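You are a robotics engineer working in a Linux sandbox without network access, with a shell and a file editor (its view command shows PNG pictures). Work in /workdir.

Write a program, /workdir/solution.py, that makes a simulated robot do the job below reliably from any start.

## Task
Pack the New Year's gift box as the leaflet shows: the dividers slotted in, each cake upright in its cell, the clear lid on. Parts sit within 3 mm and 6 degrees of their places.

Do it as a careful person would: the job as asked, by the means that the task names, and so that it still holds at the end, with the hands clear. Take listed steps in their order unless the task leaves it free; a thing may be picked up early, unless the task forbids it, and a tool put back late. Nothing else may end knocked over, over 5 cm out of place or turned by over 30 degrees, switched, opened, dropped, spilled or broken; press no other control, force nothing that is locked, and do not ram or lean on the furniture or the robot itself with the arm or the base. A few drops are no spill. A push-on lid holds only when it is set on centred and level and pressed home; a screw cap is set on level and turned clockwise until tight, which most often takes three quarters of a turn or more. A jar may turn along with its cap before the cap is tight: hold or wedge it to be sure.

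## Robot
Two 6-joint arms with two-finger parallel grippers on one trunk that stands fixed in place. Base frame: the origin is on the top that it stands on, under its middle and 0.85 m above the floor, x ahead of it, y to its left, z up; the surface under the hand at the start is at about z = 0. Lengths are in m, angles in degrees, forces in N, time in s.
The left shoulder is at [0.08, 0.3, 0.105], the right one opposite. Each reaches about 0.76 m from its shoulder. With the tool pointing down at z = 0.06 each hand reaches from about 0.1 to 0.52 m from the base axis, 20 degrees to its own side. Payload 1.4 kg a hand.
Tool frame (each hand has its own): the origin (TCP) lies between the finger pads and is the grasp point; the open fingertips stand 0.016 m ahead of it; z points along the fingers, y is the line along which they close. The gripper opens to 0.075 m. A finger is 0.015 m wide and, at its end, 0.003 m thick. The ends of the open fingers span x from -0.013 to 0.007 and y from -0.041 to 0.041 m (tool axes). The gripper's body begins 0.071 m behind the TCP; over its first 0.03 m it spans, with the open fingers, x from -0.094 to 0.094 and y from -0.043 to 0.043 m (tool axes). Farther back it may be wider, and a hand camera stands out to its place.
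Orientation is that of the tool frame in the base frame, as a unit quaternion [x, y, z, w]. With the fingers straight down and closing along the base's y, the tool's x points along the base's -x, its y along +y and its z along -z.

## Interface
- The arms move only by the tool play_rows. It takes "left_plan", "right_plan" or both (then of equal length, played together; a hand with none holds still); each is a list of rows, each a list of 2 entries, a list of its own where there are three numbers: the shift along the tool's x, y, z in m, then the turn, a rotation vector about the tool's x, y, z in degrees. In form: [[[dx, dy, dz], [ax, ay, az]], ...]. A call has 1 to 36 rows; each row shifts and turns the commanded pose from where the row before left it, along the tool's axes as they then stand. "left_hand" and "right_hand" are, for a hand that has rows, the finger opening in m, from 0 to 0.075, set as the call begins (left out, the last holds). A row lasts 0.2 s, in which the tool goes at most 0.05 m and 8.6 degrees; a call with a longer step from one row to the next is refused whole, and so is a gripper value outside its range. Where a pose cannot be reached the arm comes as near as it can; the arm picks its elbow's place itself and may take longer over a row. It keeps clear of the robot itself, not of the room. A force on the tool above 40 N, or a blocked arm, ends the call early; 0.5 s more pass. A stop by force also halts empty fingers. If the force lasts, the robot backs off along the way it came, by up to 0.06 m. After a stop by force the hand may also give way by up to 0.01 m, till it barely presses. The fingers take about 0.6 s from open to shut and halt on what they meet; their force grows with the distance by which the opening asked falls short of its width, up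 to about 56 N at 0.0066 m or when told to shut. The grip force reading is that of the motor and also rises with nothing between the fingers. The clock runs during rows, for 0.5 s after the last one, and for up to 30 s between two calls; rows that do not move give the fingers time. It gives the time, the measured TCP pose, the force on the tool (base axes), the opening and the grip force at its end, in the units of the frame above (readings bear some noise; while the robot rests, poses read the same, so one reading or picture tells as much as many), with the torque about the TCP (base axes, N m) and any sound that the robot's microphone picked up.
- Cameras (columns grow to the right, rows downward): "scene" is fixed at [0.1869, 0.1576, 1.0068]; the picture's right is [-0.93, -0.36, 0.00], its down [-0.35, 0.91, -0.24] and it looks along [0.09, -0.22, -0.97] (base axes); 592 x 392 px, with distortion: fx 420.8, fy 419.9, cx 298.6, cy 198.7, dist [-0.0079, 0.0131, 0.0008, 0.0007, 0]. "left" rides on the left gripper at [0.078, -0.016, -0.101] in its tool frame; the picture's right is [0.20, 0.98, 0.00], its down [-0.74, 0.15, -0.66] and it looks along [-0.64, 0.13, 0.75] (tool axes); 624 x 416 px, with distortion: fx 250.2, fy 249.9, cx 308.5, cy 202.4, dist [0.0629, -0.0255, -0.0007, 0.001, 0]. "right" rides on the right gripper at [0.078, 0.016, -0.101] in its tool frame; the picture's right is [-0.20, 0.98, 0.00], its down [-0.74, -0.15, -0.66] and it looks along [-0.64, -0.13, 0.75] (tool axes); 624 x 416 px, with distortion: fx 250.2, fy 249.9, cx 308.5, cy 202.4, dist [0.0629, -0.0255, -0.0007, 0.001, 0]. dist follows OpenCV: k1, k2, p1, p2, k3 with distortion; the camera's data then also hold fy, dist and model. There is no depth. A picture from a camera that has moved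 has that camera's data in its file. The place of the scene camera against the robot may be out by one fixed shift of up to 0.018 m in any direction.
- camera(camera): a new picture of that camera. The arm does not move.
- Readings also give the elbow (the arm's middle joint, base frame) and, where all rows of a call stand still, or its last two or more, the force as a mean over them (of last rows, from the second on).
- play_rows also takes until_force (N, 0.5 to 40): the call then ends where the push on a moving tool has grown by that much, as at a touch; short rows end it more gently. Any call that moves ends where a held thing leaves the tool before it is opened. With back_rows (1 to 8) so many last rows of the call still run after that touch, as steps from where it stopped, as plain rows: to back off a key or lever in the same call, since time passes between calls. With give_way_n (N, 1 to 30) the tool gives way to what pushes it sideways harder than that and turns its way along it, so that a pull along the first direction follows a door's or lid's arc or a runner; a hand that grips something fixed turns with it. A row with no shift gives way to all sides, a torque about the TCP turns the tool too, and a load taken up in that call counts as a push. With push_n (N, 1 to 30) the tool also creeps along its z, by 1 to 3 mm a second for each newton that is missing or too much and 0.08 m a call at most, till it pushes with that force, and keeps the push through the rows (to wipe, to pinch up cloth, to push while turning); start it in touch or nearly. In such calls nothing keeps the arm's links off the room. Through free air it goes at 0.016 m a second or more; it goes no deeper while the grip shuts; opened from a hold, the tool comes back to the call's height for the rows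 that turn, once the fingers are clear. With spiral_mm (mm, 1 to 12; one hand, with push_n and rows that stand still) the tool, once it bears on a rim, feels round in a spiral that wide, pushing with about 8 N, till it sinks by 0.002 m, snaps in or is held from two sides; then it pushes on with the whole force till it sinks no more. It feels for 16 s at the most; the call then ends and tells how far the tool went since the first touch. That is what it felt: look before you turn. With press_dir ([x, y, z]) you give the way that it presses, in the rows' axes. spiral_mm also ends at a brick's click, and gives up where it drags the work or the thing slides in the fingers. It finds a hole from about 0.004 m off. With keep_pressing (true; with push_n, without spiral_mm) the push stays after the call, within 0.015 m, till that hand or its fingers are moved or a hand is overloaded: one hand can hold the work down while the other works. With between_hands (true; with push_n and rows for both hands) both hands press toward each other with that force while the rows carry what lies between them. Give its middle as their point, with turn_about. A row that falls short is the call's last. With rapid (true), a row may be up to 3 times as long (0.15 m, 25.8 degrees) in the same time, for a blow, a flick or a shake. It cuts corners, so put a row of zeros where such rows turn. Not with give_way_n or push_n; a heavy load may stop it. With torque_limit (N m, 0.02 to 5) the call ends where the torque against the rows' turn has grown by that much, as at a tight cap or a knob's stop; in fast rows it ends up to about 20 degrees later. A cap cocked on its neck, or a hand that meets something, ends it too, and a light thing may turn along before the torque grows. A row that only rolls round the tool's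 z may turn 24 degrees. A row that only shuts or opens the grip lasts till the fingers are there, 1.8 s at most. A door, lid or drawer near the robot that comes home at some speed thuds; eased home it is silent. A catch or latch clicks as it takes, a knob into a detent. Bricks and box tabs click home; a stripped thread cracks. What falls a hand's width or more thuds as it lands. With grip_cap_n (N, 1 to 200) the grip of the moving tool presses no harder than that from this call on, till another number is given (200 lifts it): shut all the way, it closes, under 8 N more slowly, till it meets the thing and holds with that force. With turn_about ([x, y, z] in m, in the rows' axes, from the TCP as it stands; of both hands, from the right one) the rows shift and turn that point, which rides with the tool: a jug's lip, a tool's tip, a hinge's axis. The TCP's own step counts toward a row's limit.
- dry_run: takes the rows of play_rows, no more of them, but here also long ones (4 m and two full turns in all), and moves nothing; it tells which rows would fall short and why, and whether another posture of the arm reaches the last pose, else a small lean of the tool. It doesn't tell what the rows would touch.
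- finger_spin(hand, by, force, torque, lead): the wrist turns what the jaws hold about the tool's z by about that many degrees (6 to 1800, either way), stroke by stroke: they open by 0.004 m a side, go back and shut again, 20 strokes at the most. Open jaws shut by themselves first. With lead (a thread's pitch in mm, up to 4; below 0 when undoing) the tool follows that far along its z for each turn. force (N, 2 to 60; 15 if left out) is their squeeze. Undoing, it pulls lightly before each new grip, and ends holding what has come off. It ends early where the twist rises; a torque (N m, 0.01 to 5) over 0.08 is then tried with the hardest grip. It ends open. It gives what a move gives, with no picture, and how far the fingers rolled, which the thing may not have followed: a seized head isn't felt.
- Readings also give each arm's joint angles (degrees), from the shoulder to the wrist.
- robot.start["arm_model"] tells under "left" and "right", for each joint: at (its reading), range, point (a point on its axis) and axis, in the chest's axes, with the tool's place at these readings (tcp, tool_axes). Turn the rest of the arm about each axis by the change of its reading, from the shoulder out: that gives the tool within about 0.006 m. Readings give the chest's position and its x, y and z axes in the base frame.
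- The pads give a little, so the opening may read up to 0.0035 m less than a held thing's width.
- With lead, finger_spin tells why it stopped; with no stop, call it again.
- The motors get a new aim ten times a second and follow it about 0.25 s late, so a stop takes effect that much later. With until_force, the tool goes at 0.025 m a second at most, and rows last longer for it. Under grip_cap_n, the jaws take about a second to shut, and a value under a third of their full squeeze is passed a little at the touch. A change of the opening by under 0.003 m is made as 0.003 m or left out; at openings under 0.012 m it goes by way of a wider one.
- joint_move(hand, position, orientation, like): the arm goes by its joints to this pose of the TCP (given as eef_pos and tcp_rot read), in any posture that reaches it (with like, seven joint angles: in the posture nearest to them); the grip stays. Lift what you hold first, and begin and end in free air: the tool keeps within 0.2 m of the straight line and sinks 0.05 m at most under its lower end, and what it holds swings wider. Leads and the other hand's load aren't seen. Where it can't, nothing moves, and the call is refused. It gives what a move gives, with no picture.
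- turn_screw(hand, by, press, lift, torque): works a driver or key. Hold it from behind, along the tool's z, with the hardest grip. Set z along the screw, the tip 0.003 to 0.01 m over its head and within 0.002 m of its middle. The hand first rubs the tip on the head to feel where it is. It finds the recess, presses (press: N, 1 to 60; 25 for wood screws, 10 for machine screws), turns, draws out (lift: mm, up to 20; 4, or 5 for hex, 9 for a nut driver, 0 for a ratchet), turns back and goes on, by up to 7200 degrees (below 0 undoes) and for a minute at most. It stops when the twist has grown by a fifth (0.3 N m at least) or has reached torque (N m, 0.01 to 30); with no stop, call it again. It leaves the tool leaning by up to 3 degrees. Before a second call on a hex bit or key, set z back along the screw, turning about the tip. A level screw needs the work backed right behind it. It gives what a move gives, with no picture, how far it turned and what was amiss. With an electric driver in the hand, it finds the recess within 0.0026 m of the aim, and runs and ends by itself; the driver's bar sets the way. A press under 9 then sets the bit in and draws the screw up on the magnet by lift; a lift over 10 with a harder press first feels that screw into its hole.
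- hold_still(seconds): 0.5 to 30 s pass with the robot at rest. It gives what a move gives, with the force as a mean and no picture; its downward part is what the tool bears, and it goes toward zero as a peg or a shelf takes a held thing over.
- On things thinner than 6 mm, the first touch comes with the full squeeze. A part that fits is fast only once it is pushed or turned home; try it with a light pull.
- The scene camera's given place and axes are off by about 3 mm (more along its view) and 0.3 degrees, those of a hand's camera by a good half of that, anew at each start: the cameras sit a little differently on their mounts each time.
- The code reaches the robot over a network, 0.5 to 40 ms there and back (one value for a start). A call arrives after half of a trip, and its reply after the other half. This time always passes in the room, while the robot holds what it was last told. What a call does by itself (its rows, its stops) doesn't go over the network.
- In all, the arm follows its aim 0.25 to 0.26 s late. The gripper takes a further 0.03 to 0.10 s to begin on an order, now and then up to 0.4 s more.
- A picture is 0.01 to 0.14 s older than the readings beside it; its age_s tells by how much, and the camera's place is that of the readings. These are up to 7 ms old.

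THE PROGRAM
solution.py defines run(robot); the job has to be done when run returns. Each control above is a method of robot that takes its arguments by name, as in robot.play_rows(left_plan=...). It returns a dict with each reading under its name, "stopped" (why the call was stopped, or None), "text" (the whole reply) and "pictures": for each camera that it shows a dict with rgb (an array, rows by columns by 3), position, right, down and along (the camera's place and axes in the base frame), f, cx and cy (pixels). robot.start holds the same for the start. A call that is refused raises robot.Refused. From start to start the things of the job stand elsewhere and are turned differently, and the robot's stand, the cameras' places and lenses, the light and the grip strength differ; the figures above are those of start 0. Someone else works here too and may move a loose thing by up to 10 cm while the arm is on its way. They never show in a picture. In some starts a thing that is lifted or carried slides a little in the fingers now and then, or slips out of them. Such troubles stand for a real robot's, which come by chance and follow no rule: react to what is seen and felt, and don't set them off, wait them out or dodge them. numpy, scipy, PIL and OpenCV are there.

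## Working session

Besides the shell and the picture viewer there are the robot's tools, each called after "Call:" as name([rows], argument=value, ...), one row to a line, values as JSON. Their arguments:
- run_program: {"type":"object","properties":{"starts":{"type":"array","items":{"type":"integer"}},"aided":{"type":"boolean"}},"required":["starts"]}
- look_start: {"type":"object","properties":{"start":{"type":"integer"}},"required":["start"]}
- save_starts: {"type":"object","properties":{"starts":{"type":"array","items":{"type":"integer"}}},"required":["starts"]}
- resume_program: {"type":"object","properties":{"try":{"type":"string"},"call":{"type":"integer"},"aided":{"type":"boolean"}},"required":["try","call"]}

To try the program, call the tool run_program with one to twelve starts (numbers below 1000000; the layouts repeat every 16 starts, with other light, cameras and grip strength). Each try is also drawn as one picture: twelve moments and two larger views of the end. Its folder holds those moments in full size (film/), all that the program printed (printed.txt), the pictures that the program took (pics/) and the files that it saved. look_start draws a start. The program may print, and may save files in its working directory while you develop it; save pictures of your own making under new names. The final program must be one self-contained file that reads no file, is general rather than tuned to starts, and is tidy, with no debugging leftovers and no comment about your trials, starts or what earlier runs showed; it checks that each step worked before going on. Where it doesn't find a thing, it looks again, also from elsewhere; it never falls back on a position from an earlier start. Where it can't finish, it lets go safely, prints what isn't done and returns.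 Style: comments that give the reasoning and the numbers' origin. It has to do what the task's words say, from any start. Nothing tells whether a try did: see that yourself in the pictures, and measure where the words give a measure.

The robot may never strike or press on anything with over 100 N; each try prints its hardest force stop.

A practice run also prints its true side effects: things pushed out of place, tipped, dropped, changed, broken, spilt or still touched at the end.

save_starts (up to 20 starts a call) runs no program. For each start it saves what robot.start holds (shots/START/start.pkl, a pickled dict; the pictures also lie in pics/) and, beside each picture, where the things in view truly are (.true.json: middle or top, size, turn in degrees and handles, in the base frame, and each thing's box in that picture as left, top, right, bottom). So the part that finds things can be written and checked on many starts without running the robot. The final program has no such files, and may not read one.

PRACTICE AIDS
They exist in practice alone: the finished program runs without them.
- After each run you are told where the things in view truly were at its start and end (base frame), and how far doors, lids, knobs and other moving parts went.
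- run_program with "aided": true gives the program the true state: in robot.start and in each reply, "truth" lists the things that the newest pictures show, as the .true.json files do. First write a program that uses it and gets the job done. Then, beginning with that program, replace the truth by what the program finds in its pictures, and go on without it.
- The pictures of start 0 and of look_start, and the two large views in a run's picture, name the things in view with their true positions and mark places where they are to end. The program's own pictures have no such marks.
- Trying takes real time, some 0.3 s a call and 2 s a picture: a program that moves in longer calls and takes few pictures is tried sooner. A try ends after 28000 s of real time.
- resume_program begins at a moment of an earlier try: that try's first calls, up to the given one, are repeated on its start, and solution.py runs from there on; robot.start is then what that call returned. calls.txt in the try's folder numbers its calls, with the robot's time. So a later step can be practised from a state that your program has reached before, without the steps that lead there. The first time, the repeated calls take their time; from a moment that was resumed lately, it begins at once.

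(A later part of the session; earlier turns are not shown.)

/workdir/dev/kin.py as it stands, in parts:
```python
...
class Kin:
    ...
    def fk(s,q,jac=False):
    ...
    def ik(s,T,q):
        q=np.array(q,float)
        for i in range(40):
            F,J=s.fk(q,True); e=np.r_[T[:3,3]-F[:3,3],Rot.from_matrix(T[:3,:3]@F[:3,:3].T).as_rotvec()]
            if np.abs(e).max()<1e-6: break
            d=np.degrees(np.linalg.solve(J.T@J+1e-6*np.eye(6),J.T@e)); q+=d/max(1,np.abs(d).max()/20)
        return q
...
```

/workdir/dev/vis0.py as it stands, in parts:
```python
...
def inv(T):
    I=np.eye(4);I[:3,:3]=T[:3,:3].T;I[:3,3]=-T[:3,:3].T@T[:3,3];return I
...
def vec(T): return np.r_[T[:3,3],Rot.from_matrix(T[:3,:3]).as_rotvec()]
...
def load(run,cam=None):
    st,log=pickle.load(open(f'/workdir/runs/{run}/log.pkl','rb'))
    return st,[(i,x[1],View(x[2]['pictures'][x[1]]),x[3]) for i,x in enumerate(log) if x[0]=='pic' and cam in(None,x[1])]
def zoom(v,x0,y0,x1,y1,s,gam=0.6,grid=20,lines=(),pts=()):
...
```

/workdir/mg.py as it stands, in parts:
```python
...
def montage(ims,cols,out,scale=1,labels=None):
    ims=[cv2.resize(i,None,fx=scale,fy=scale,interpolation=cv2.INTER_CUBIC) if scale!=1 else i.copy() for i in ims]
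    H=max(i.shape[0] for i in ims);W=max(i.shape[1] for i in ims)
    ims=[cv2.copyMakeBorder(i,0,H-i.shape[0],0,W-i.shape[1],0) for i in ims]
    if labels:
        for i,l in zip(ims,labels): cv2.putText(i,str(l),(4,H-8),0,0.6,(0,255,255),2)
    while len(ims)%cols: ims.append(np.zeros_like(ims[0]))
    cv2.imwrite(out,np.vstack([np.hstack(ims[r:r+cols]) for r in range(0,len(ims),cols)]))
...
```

View /workdir/v/a.png

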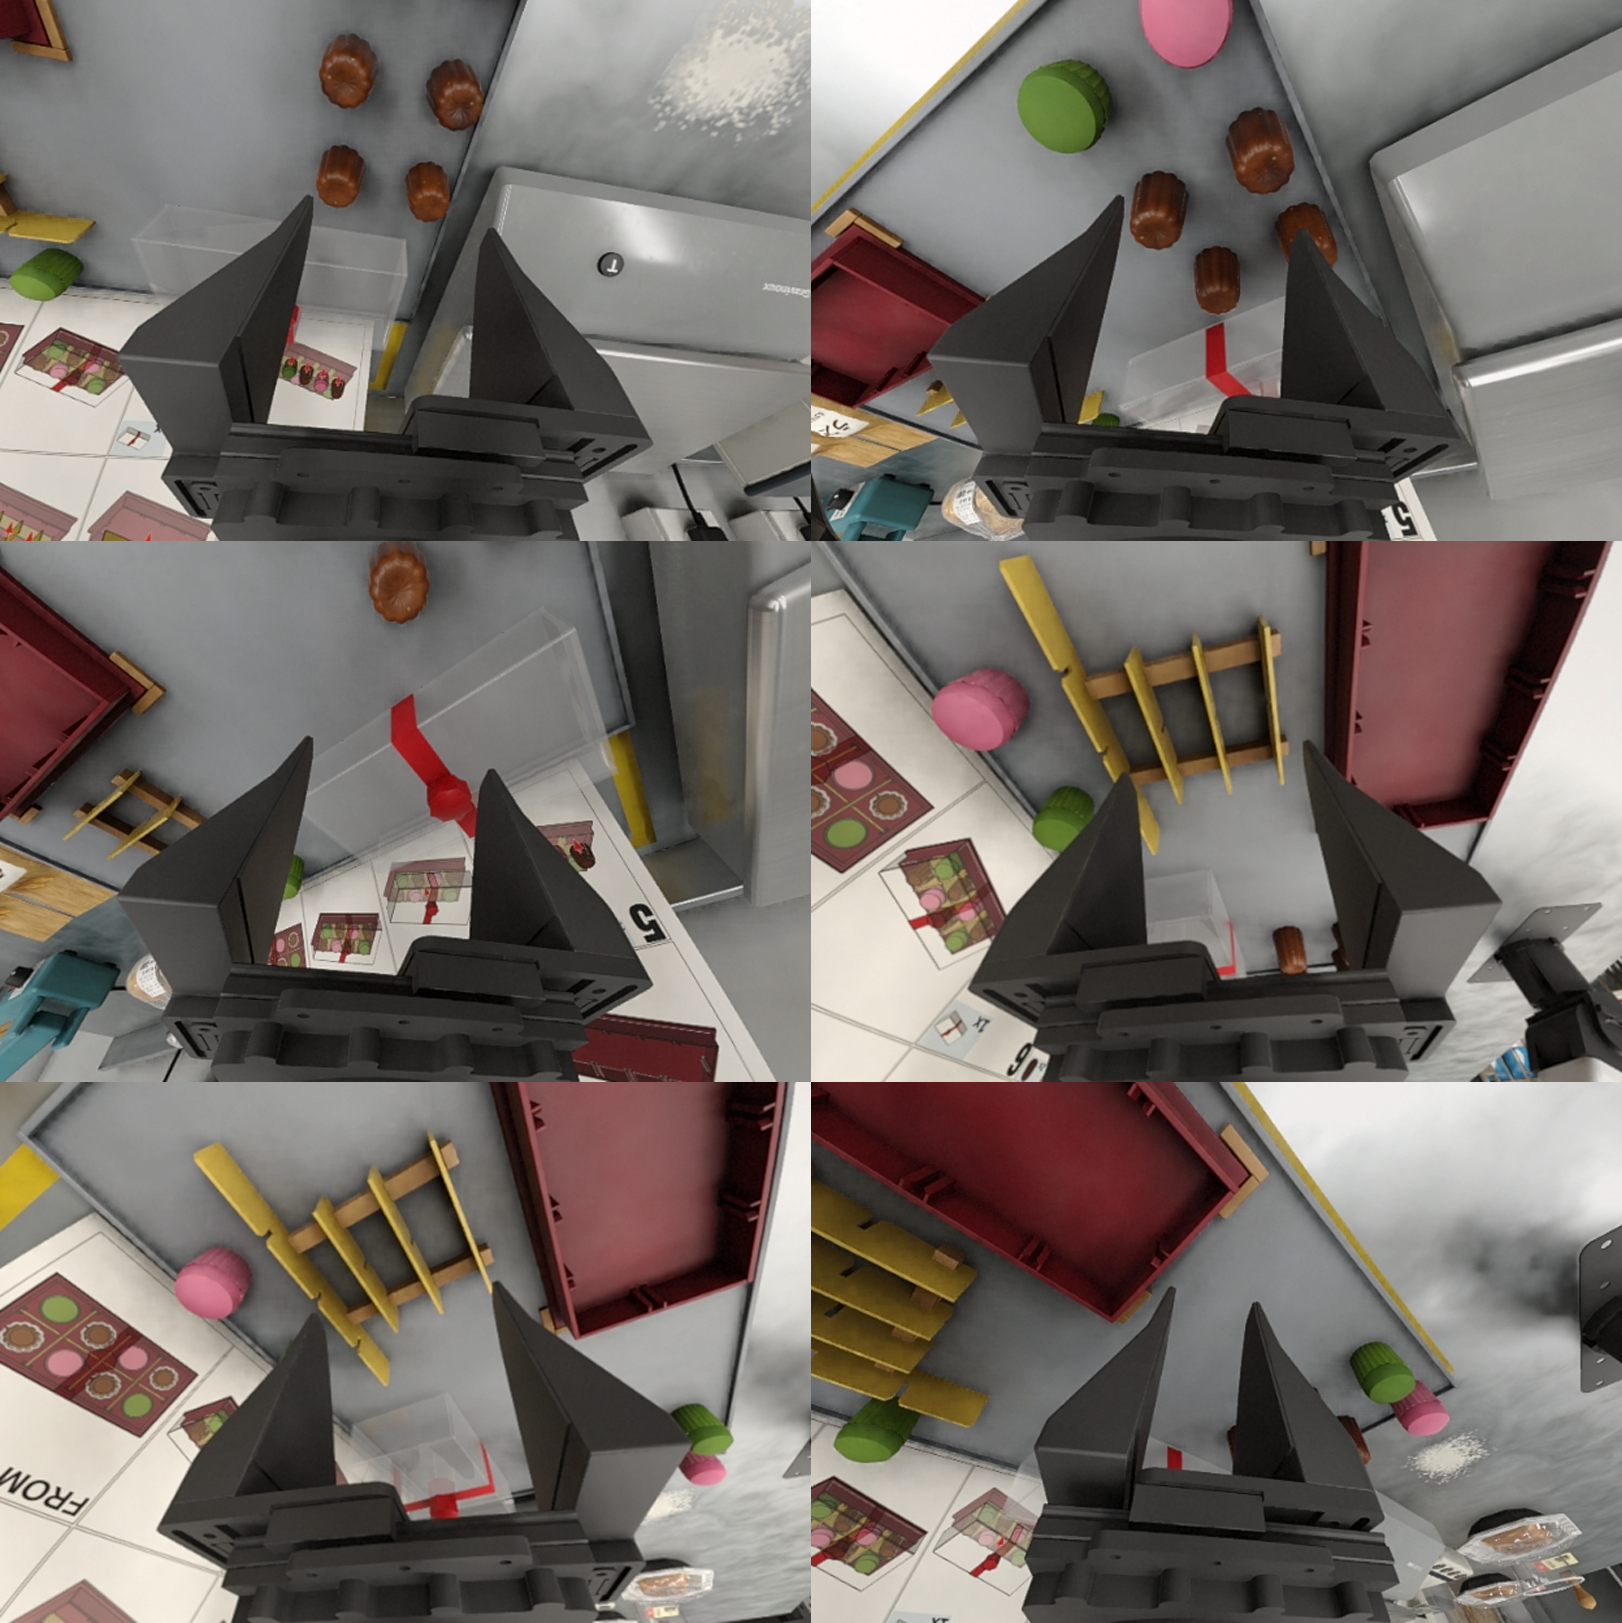

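```bash
cd /workdir/dev && cat a3.py; cat > a4.py <<'E'
from vis1 import *
O=pickle.load(open('errs.pkl','rb'))
print(len(O))
for i in (0,1,8,14):
  for h in ('right','left'):
    D=[o for o in O if o['i']==i and o['h']==h and o['tag'] in('tour','drop')]
    if not D: continue
    Q=np.array([o['q'] for o in D]);QT=np.array([o['K'].ik(o['T'],o['q']) for o in D]);E=QT-Q
    print(i,h,len(D),'mean',E.mean(0),'sd',E.std(0),'qsd',Q.std(0))
D=[o for o in O if o['i']==1 and o['h']=='right' and o['tag'] in('tour','drop')]
for o in D: print(o['tag'],o['q'].round(0),o['qc']-o['q'],o['K'].ik(o['T'],o['q'])-o['q'])
E
python3 a4.py
```

```text
from vis0 import *
import glob
for run in ['005_start0']:
    st,log=pickle.load(open(f'/workdir/runs/{run}/log.pkl','rb'))
    for h in ['right']:
        K=Kin(st,h)
        for x in log:
            if x[0]=='move' and x[1]==h and x[4] in list('abcdefg'):
                qr=np.array(x[3][h+'_joint angles'])[J6]; qi=K.ik(pose(x[3],h),qr); print(x[4],' '.join('%5.2f'%a for a in x[2]-(qr+qi)/2))
242
0 right 30 mean [-1.74  3.71 -2.9   3.08 -0.45  1.57] sd [0.49 0.83 0.89 0.73 0.4  0.67] qsd [ 6.98  7.22  7.96  5.79  3.74 28.55]
0 left 8 mean [ 2.46 -1.89  3.35 -5.72  1.73  4.42] sd [0.18 0.22 0.51 0.6  0.34 0.22] qsd [ 4.15  4.94 10.01  7.34  1.96  8.53]
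1 right 28 mean [-1.57  1.77 -1.43  1.85 -1.64 -3.78] sd [0.38 0.68 0.74 0.69 0.34 0.35] qsd [ 7.56  6.95  7.69  5.15  3.05 24.2 ]
1 left 10 mean [ 1.26  1.03 -1.41 -0.81  1.66 -1.73] sd [0.24 0.23 0.44 0.34 0.31 0.16] qsd [ 2.37  5.19 11.05  5.39  3.96 17.05]
8 right 28 mean [-1.19  1.9  -1.73  2.87  0.3  -0.6 ] sd [0.29 0.82 1.14 0.93 0.34 0.36] qsd [ 6.15  5.5   8.16  6.17  4.82 32.97]
8 left 13 mean [ 0.89  0.56 -0.6  -0.32  1.99  0.97] sd [0.22 0.31 0.51 0.42 0.45 0.22] qsd [ 3.23  4.67  7.28  3.59  4.68 16.48]
14 right 30 mean [-1.41  1.18 -0.93  1.29 -2.31 -1.72] sd [0.25 0.94 1.13 0.96 0.43 0.42] qsd [ 6.55  5.52  8.11  5.97  4.7  32.54]
14 left 11 mean [-0.02  1.28 -0.92  1.38  2.02  3.42] sd [0.13 0.14 0.33 0.29 0.35 0.38] qsd [3.54 4.57 6.81 4.21 2.68 8.73]
tour [ 23.   8. 102.  74.  87.  54.] [-0.58 -1.05 -1.37  1.08 -0.59  0.96] [-1.53  3.11 -2.61  2.54 -1.9  -4.04]
tour [ 43.   2. 108.  61.  94.  21.] [ 0.35 -0.98  0.66 -0.75  0.6  -0.98] [-1.69  1.64 -1.1   1.86 -1.52 -3.48]
tour [ 29.  -5. 109.  71.  89.  27.] [-0.65 -0.9   0.58  0.71 -0.82  0.27] [-1.27  1.55 -0.9   1.18 -1.41 -3.83]
drop [ 29.  -5. 112.  69.  89.  28.] [-0.65 -0.63  0.44 -0.86 -0.65  0.14] [-1.21  1.66 -1.04  1.44 -1.35 -3.6 ]
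tour [ 33.   3. 103.  63.  92.  32.] [ 0.27  1.27 -1.84 -0.42  0.85  0.52] [-1.54  1.23 -0.9   1.7  -1.65 -3.76]
tour [ 32.  -4. 112.  70.  88.  59.] [-0.52 -0.82  0.52  0.37 -0.71  0.73] [-1.58  1.56 -0.91  1.31 -1.3  -4.23]
tour [ 22.   3. 104.  71.  87.  56.] [-0.64  1.18 -1.37  0.71 -0.72 -0.83] [-1.59  3.06 -2.51  2.59 -1.97 -3.83]
drop [ 23.   3. 105.  69.  87.  56.] [-0.67  1.24  0.45 -0.95 -0.63 -0.75] [-1.48  2.88 -2.5   2.81 -1.83 -3.73]
tour [ 22.  -0. 104.  73.  94.  37.] [-0.44 -0.67 -0.99  0.33  0.78 -1.28] [-1.07  0.13  0.43  0.06 -1.81 -3.61]
tour [ 24.  -3. 110.  70.  97.  58.] [ 0.21 -1.09  1.17 -1.14  0.71  1.09] [-1.82  0.26  0.27  0.41 -1.84 -4.44]
tour [33. 12. 90. 77. 93. 26.] [ 0.4   0.71 -0.97  0.59 -0.68 -1.11] [-1.66  1.34 -1.21  1.59 -1.51 -3.66]
drop [33. 12. 91. 76. 93. 26.] [ 0.39  0.63  1.29 -1.2  -0.68 -0.77] [-1.45  1.45 -1.38  1.98 -1.25 -3.41]
tour [ 23.   1. 109.  64.  95.  48.] [-0.46 -1.29  1.11 -1.08  0.43  0.96] [-1.07  1.45 -1.05  1.54 -1.72 -3.7 ]
tour [ 25.   4. 105.  72.  91.   8.] [ 0.37  0.89 -1.33  0.8  -0.55 -0.99] [-1.43  2.6  -2.37  2.26 -1.49 -3.16]
tour [39. 10. 93. 73. 92. 26.] [ 0.58  0.79 -1.03  0.7   1.03  1.36] [-1.47  1.48 -1.29  1.79 -1.35 -3.67]
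drop [39. 10. 95. 72. 92. 27.] [ 0.49  0.72  0.9  -0.89  0.81  0.73] [-1.58  1.5  -1.3   1.99 -1.32 -3.58]
tour [ 32.  -8. 117.  66.  92.  27.] [-0.3  -1.08  0.95 -1.08  0.28 -0.49] [-1.4   1.42 -0.67  1.07 -1.59 -3.74]
tour [ 36.   1. 112.  60.  94.  10.] [ 0.49  0.64 -1.04 -0.8   0.84 -1.03] [-1.6   1.79 -1.38  1.96 -1.65 -3.56]
tour [ 45.   9. 100.  68.  92. -17.] [ 0.29  0.81 -0.94  0.65 -0.4  -0.98] [-2.53  2.19 -2.    2.65 -2.42 -4.45]
drop [ 45.   9. 101.  66.  92. -18.] [ 0.24  0.71  1.13 -1.02 -0.41 -0.72] [-2.67  2.31 -2.17  3.05 -2.56 -4.69]
tour [ 31.   3. 106.  64.  82. -42.] [-0.52 -1.11  1.21 -0.54 -1.08 -1.31] [-1.56  2.61 -1.92  2.42 -2.16 -3.58]
tour [ 37.  14. 100.  75.  90.   8.] [-0.61  0.93 -1.17  0.84  0.55  0.68] [-1.22  2.05 -2.03  2.05 -1.43 -3.61]
drop [ 37.  15. 100.  73.  90.   8.] [-0.64  0.82  0.93 -0.9   0.52  0.17] [-1.25  2.02 -2.09  2.17 -1.36 -3.54]
tour [ 40.   7. 106.  63.  91.  18.] [ 0.56 -1.34  1.   -1.02  0.83  0.97] [-1.68  1.72 -1.37  2.04 -1.45 -3.78]
tour [ 31.   3. 106.  76.  89.  17.] [-0.58 -0.81  0.12  1.   -0.7  -0.77] [-1.34  1.42 -0.9   0.87 -1.3  -3.64]
tour [32. 18. 87. 80. 89. 30.] [ 0.32  0.8  -1.35  1.27  0.55  1.16] [-1.53  1.65 -1.66  1.75 -1.42 -3.63]
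drop [32. 18. 88. 78. 89. 31.] [ 0.31  0.89  0.82 -0.78  0.54  0.37] [-1.42  1.8  -1.87  2.14 -1.25 -3.41]
tour [ 50.  12.  94.  74.  89. -13.] [ 0.22 -1.36  0.97 -0.81 -0.06 -0.94] [-2.39  1.72 -1.57  2.6  -2.1  -4.38]
```

```bash
cd /workdir/dev && cat > a4.py <<'E'
from vis1 import *
O=pickle.load(open('errs.pkl','rb'))
for i in (1,8):
  D=[o for o in O if o['i']==i and o['h']=='right' and o['tag'] in('tour','drop')]
  D.sort(key=lambda o:o['q'][3])
  for o in D:
    F=o['K'].fk(o['q']);T=o['T'];S=np.sqrt(np.diag(np.linalg.inv(o['info'])))
    print(o['tag'][0],o['q'].round(0),np.sign(o['qc']-o['q']).astype(int),(1000*(T[:3,3]-F[:3,3])).round(1),np.degrees(vec(T@inv(F))[3:]).round(1),np.degrees(S[3:]).round(2))
E
python3 a4.py
```

```text
t [ 36.   1. 112.  60.  94.  10.] [ 1  1 -1 -1  1 -1] [ 0.9 -5.7 -1.4] [-0.4  2.8  2.1] [0.13 0.1  0.05]
t [ 43.   2. 108.  61.  94.  21.] [ 1 -1  1 -1  1 -1] [ 1.4 -7.1 -2.3] [-1.   2.6  2. ] [0.13 0.08 0.06]
t [ 33.   3. 103.  63.  92.  32.] [ 1  1 -1 -1  1  1] [-0.5 -6.8 -1.5] [-0.3  2.3  2.4] [0.19 0.19 0.11]
t [ 40.   7. 106.  63.  91.  18.] [ 1 -1  1 -1  1  1] [ 1.9 -7.  -1.1] [-0.6  2.7  2.2] [0.12 0.08 0.05]
t [ 31.   3. 106.  64.  82. -42.] [-1 -1  1 -1 -1 -1] [ 1.9 -2.7 -3.7] [0.3 3.1 2.2] [0.16 0.44 0.05]
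t [ 23.   1. 109.  64.  95.  48.] [-1 -1  1 -1  1  1] [-2.5 -3.1 -1. ] [0.4 2.5 2.8] [0.19 0.28 0.09]
t [ 32.  -8. 117.  66.  92.  27.] [-1 -1  1 -1  1 -1] [-0.4 -4.  -1.4] [0.1 2.3 2.5] [0.15 0.09 0.06]
d [ 45.   9. 101.  66.  92. -18.] [ 1  1  1 -1 -1 -1] [ 4.5 -8.5 -1.4] [-0.6  4.   2.1] [0.17 0.17 0.06]
t [ 45.   9. 100.  68.  92. -17.] [ 1  1 -1  1 -1 -1] [ 4.8 -7.5 -1.6] [-0.4  3.7  2. ] [0.19 0.19 0.07]
d [ 23.   3. 105.  69.  87.  56.] [-1  1  1 -1 -1 -1] [ 0.1 -3.7 -0.2] [0.6 3.4 2.3] [0.21 0.2  0.06]
d [ 29.  -5. 112.  69.  89.  28.] [-1 -1  1 -1 -1  1] [-0.1 -3.8 -0.6] [0.1 2.3 2.4] [0.16 0.1  0.06]
t [ 32.  -4. 112.  70.  88.  59.] [-1 -1  1  1 -1  1] [ 0.1 -5.4 -1. ] [0.1 2.2 2.7] [0.15 0.11 0.06]
t [ 24.  -3. 110.  70.  97.  58.] [ 1 -1  1 -1  1  1] [-3.1 -5.9 -1.3] [1.  1.9 2.7] [0.14 0.17 0.06]
t [ 22.   3. 104.  71.  87.  56.] [-1  1 -1  1 -1 -1] [ 1.1 -3.4 -0.8] [0.7 3.4 2.3] [0.23 0.21 0.07]
t [ 29.  -5. 109.  71.  89.  27.] [-1 -1  1  1 -1  1] [ 0.6 -3.9 -1.2] [0.2 2.  2.6] [0.16 0.1  0.05]
d [39. 10. 95. 72. 92. 27.] [ 1  1  1 -1  1  1] [ 1.5 -7.3 -0.7] [-0.5  2.5  2.1] [0.14 0.11 0.06]
t [ 25.   4. 105.  72.  91.   8.] [ 1  1 -1  1 -1 -1] [ 2.9 -3.2  0.3] [0.4 2.9 1.7] [0.1  0.13 0.03]
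d [ 37.  15. 100.  73.  90.   8.] [-1  1  1 -1  1  1] [ 3.  -3.2  0.9] [0.3 2.8 2. ] [0.12 0.11 0.04]
t [ 22.  -0. 104.  73.  94.  37.] [-1 -1 -1  1  1 -1] [-2.6 -2.7 -1.6] [1.3 1.3 2.6] [0.13 0.18 0.05]
t [39. 10. 93. 73. 92. 26.] [ 1  1 -1  1  1  1] [ 1.8 -6.3 -0.7] [-0.3  2.4  2.2] [0.14 0.12 0.06]
t [ 50.  12.  94.  74.  89. -13.] [ 1 -1  1 -1 -1 -1] [ 4.7 -8.2 -0.5] [-0.5  3.3  1.9] [0.21 0.22 0.09]
t [ 23.   8. 102.  74.  87.  54.] [-1 -1 -1  1 -1  1] [ 1.7 -3.2 -0.4] [1.  3.4 2.3] [0.19 0.2  0.06]
t [ 37.  14. 100.  75.  90.   8.] [-1  1 -1  1  1  1] [ 3.  -2.8  0.7] [0.4 2.8 2.1] [0.13 0.11 0.04]
d [33. 12. 91. 76. 93. 26.] [ 1  1  1 -1 -1 -1] [ 0.8 -6.7 -0. ] [-0.1  2.6  2. ] [0.26 0.23 0.11]
t [ 31.   3. 106.  76.  89.  17.] [-1 -1  1  1 -1 -1] [ 2.4 -3.5 -0.8] [0.7 1.9 2.2] [0.17 0.12 0.05]
t [33. 12. 90. 77. 93. 26.] [ 1  1 -1  1 -1 -1] [ 1.8 -6.6 -0.3] [0.3 2.4 2. ] [0.27 0.25 0.11]
d [32. 18. 88. 78. 89. 31.] [ 1  1  1 -1  1  1] [ 2.1 -5.8  0.4] [0.3 2.5 1.9] [0.2  0.16 0.06]
t [32. 18. 87. 80. 89. 30.] [ 1  1 -1  1  1  1] [ 2.8 -5.6  0.1] [0.6 2.3 2. ] [0.2  0.16 0.06]
d [48. 14. 96. 56. 98. 21.] [ 1  1  1 -1  1  1] [  2.7 -11.6  -3.5] [-2.5  1.7 -0.8] [0.12 0.06 0.06]
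t [48. 14. 93. 60. 98. 20.] [ 1  1  1 -1  1  1] [  2.6 -11.5  -3.8] [-2.6  1.8 -0.7] [0.14 0.07 0.06]
t [43. 17. 91. 61. 93.  4.] [ 1  1 -1  1  1 -1] [  1.8 -10.1  -2.6] [-2.2  2.1 -0.9] [0.13 0.1  0.06]
d [ 40.   9. 103.  62.  92.  22.] [-1 -1  1 -1  1 -1] [ 1.4 -9.1 -2.6] [-1.9  1.8 -0.5] [0.12 0.08 0.06]
t [ 42.  15.  94.  62.  80. -51.] [-1 -1  1 -1 -1 -1] [ 1.4 -9.1 -4.8] [-2.5  3.6 -0.6] [0.09 0.45 0.05]
d [34. 16. 92. 63. 95. 47.] [-1  1  1 -1 -1 -1] [ 0.6 -8.2 -2.4] [-2.2  2.1 -0.7] [0.28 0.28 0.17]
t [49. 18. 89. 63. 93. 14.] [ 1 -1  1 -1  1 -1] [  2.7 -11.4  -4.1] [-2.7  1.8 -1. ] [0.12 0.07 0.06]
d [ 40.  11. 101.  65.  87.  -7.] [-1  1  1 -1 -1  1] [ 1.6 -8.6 -1.8] [-2.1  1.6 -0.4] [0.12 0.12 0.05]
t [ 40.   9. 100.  65.  92.  22.] [-1 -1  1 -1  1 -1] [ 1.  -9.1 -2.5] [-2.   2.  -0.5] [0.13 0.08 0.06]
d [ 40.  21.  88.  66.  81. -47.] [-1 -1  1 -1 -1 -1] [-0.9 -9.2 -2.8] [-2.1  1.9 -0.7] [0.08 0.22 0.04]
t [34. 16. 91. 66. 95. 47.] [-1  1 -1 -1 -1 -1] [ 0.1 -8.2 -2.5] [-2.   2.1 -0.6] [0.17 0.26 0.09]
t [ 40.   5.  99.  67.  85. -12.] [-1 -1  1 -1 -1  1] [ 1.  -9.2 -3.5] [-2.   1.8 -0.3] [0.1  0.12 0.05]
t [42. 21. 80. 67. 91. 28.] [ 1  1 -1 -1  1  1] [  1.3 -10.6  -3.4] [-2.2  2.  -0.7] [0.21 0.21 0.12]
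t [ 40.  21.  84.  69.  81. -46.] [-1 -1  1 -1 -1 -1] [-1.7 -9.6 -2.3] [-2.1  1.  -0.8] [0.09 0.2  0.04]
t [ 46.  16.  92.  70.  83. -41.] [ 1 -1  1  1  1  1] [ 3.5 -9.6 -2. ] [-2.3  3.1 -0.5] [0.08 0.18 0.04]
t [34. 15. 91. 71. 97. 55.] [ 1 -1  1 -1  1  1] [  0.6 -11.1  -3.2] [-1.1  1.4 -0.2] [0.2  0.19 0.11]
d [37. 13. 93. 71. 88. 23.] [-1 -1  1 -1 -1  1] [ 1.2 -8.6 -2.2] [-2.2  1.9 -0.5] [0.13 0.09 0.05]
t [40. 15. 93. 71. 88. 54.] [-1 -1  1  1 -1  1] [  2.7 -10.   -3. ] [-2.3  1.7 -0.2] [0.14 0.11 0.06]
t [37. 13. 90. 73. 88. 23.] [-1 -1  1  1 -1  1] [ 1.8 -8.4 -2.6] [-2.1  1.9 -0.5] [0.14 0.09 0.05]
t [ 51.  25.  78.  73.  92. -24.] [ 1  1 -1  1 -1 -1] [  4.4 -12.1  -2.2] [-2.8  2.6 -0.9] [0.16 0.18 0.06]
d [33. 22. 82. 74. 87. 53.] [-1  1  1 -1 -1 -1] [ 2.8 -7.4 -2.4] [-2.5  3.4 -0.7] [0.21 0.21 0.07]
t [ 43.  13.  90.  75.  93. -18.] [-1  1 -1  1  1 -1] [ 1.4 -7.3 -1.7] [-1.8  1.8 -0.5] [0.12 0.16 0.05]
d [ 56.  25.  76.  76.  88. -22.] [ 1  1  1 -1  1  1] [  4.1 -12.3  -1.5] [-2.9  2.  -0.7] [0.2  0.2  0.09]
t [33. 22. 80. 76. 87. 53.] [-1  1 -1  1 -1 -1] [ 3.4 -7.3 -2.7] [-2.3  3.3 -0.7] [0.23 0.21 0.07]
t [32. 19. 81. 76. 94. 35.] [-1 -1  1  1  1 -1] [ 0.5 -6.2 -2.5] [-1.6  2.  -0.6] [0.2  0.41 0.09]
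t [35. 23. 81. 77. 91.  5.] [ 1  1 -1  1 -1 -1] [ 3.2 -7.5 -0.2] [-2.2  2.2 -1. ] [0.1  0.12 0.03]
t [47. 28. 69. 80. 92. 21.] [-1  1 -1  1  1  1] [ 2.8 -9.5 -2.7] [-2.4  1.6 -0.6] [0.14 0.1  0.05]
t [33. 26. 77. 80. 87. 51.] [-1 -1 -1  1 -1  1] [ 3.5 -6.5 -2.2] [-2.4  2.9 -0.5] [0.2  0.21 0.06]
```

```bash
cd /workdir/dev && cat > t.py <<'E'
from vis1 import *
st,P=load('005_start1')
d={i:v for i,c,v,r in P}
ks=[i for i,c,v,r in P if c=='right'][21:]
print(ks)
ims=[zoom(d[i],60,0,564,270,1.6,.55,grid=0) for i in [ks[0],ks[9],ks[10],ks[22],ks[16],ks[-1]]]
montage(ims,2,'/workdir/v/a.png',1)
E
python3 t.py
```

```text
[161, 163, 165, 167, 169, 171, 173, 175, 177, 179, 181, 183, 185, 187, 189, 191, 193, 195, 197, 199, 201, 203, 205, 207, 209, 211, 213, 215, 217, 219, 221, 223]
```

View /workdir/v/a.png

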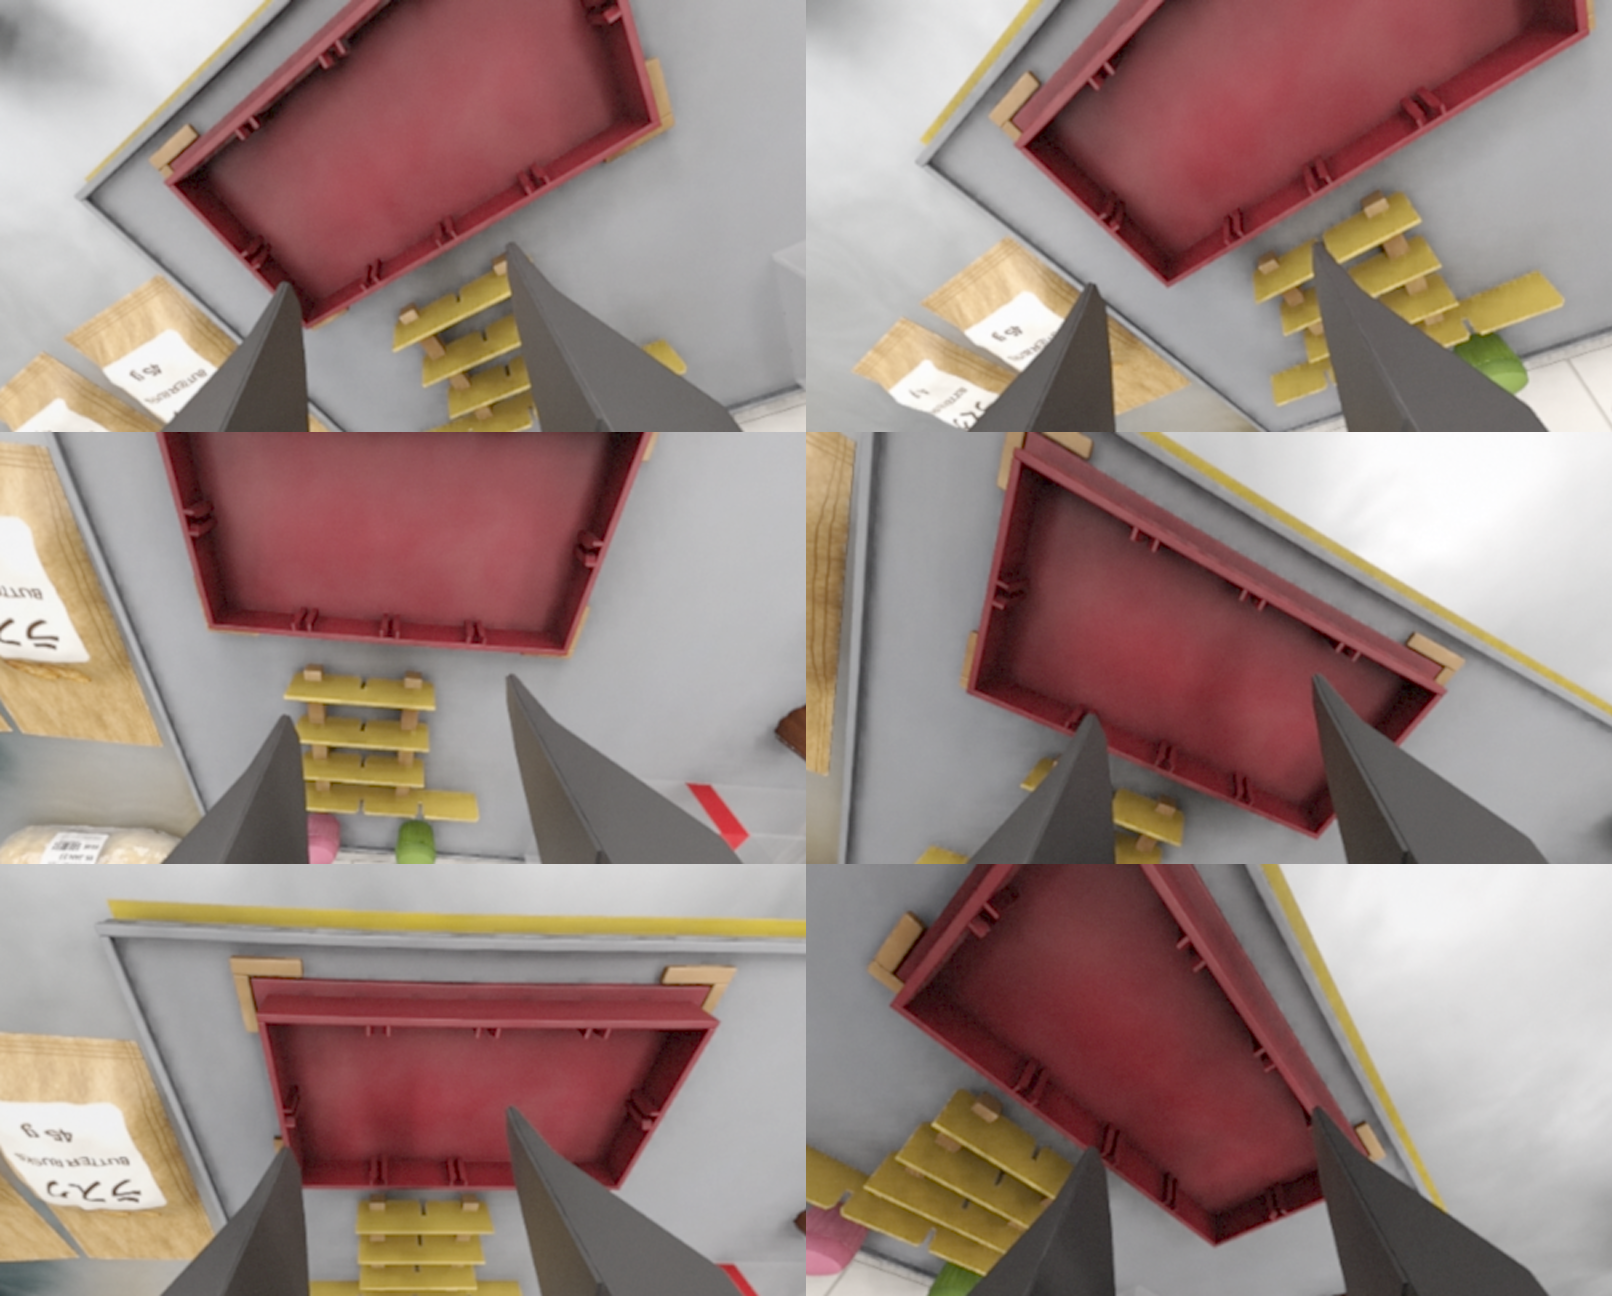

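```bash
cd /workdir/dev && cat > t.py <<'E'
from vis1 import *
st,P=load('005_start1')
d={i:v for i,c,v,r in P}
ims=[zoom(d[193],195,45,295,115,8,.5,grid=0),zoom(d[193],440,50,540,120,8,.5,grid=0),zoom(d[205],180,0,280,70,8,.5,grid=0),zoom(d[179],160,20,260,90,8,.5,grid=0)]
montage(ims,2,'/workdir/v/a.png',1)
v=d[193];print(v.raw[66:104,350:356].mean(1).round(0).T.astype(int))
E
python3 t.py
```

```text
[[ 93  94  95  94  94  94  90  68  47  64  90  90  86  84  80  76  72  69  66  67  71  74  75  78  80  83  84  84  84  84  88 107 121 120 113  96  67  55]
 [ 91  92  93  92  92  91  84  54  21  23  35  30  25  25  23  22  21  20  16  14  14  14  14  15  15  17  18  18  17  16  20  36  46  43  39  30  15  13]
 [ 92  93  94  94  93  92  86  56  22  24  38  32  28  28  26  24  24  22  18  16  16  17  16  18  18  20  21  20  20  20  22  38  49  46  42  33  17  14]]
```

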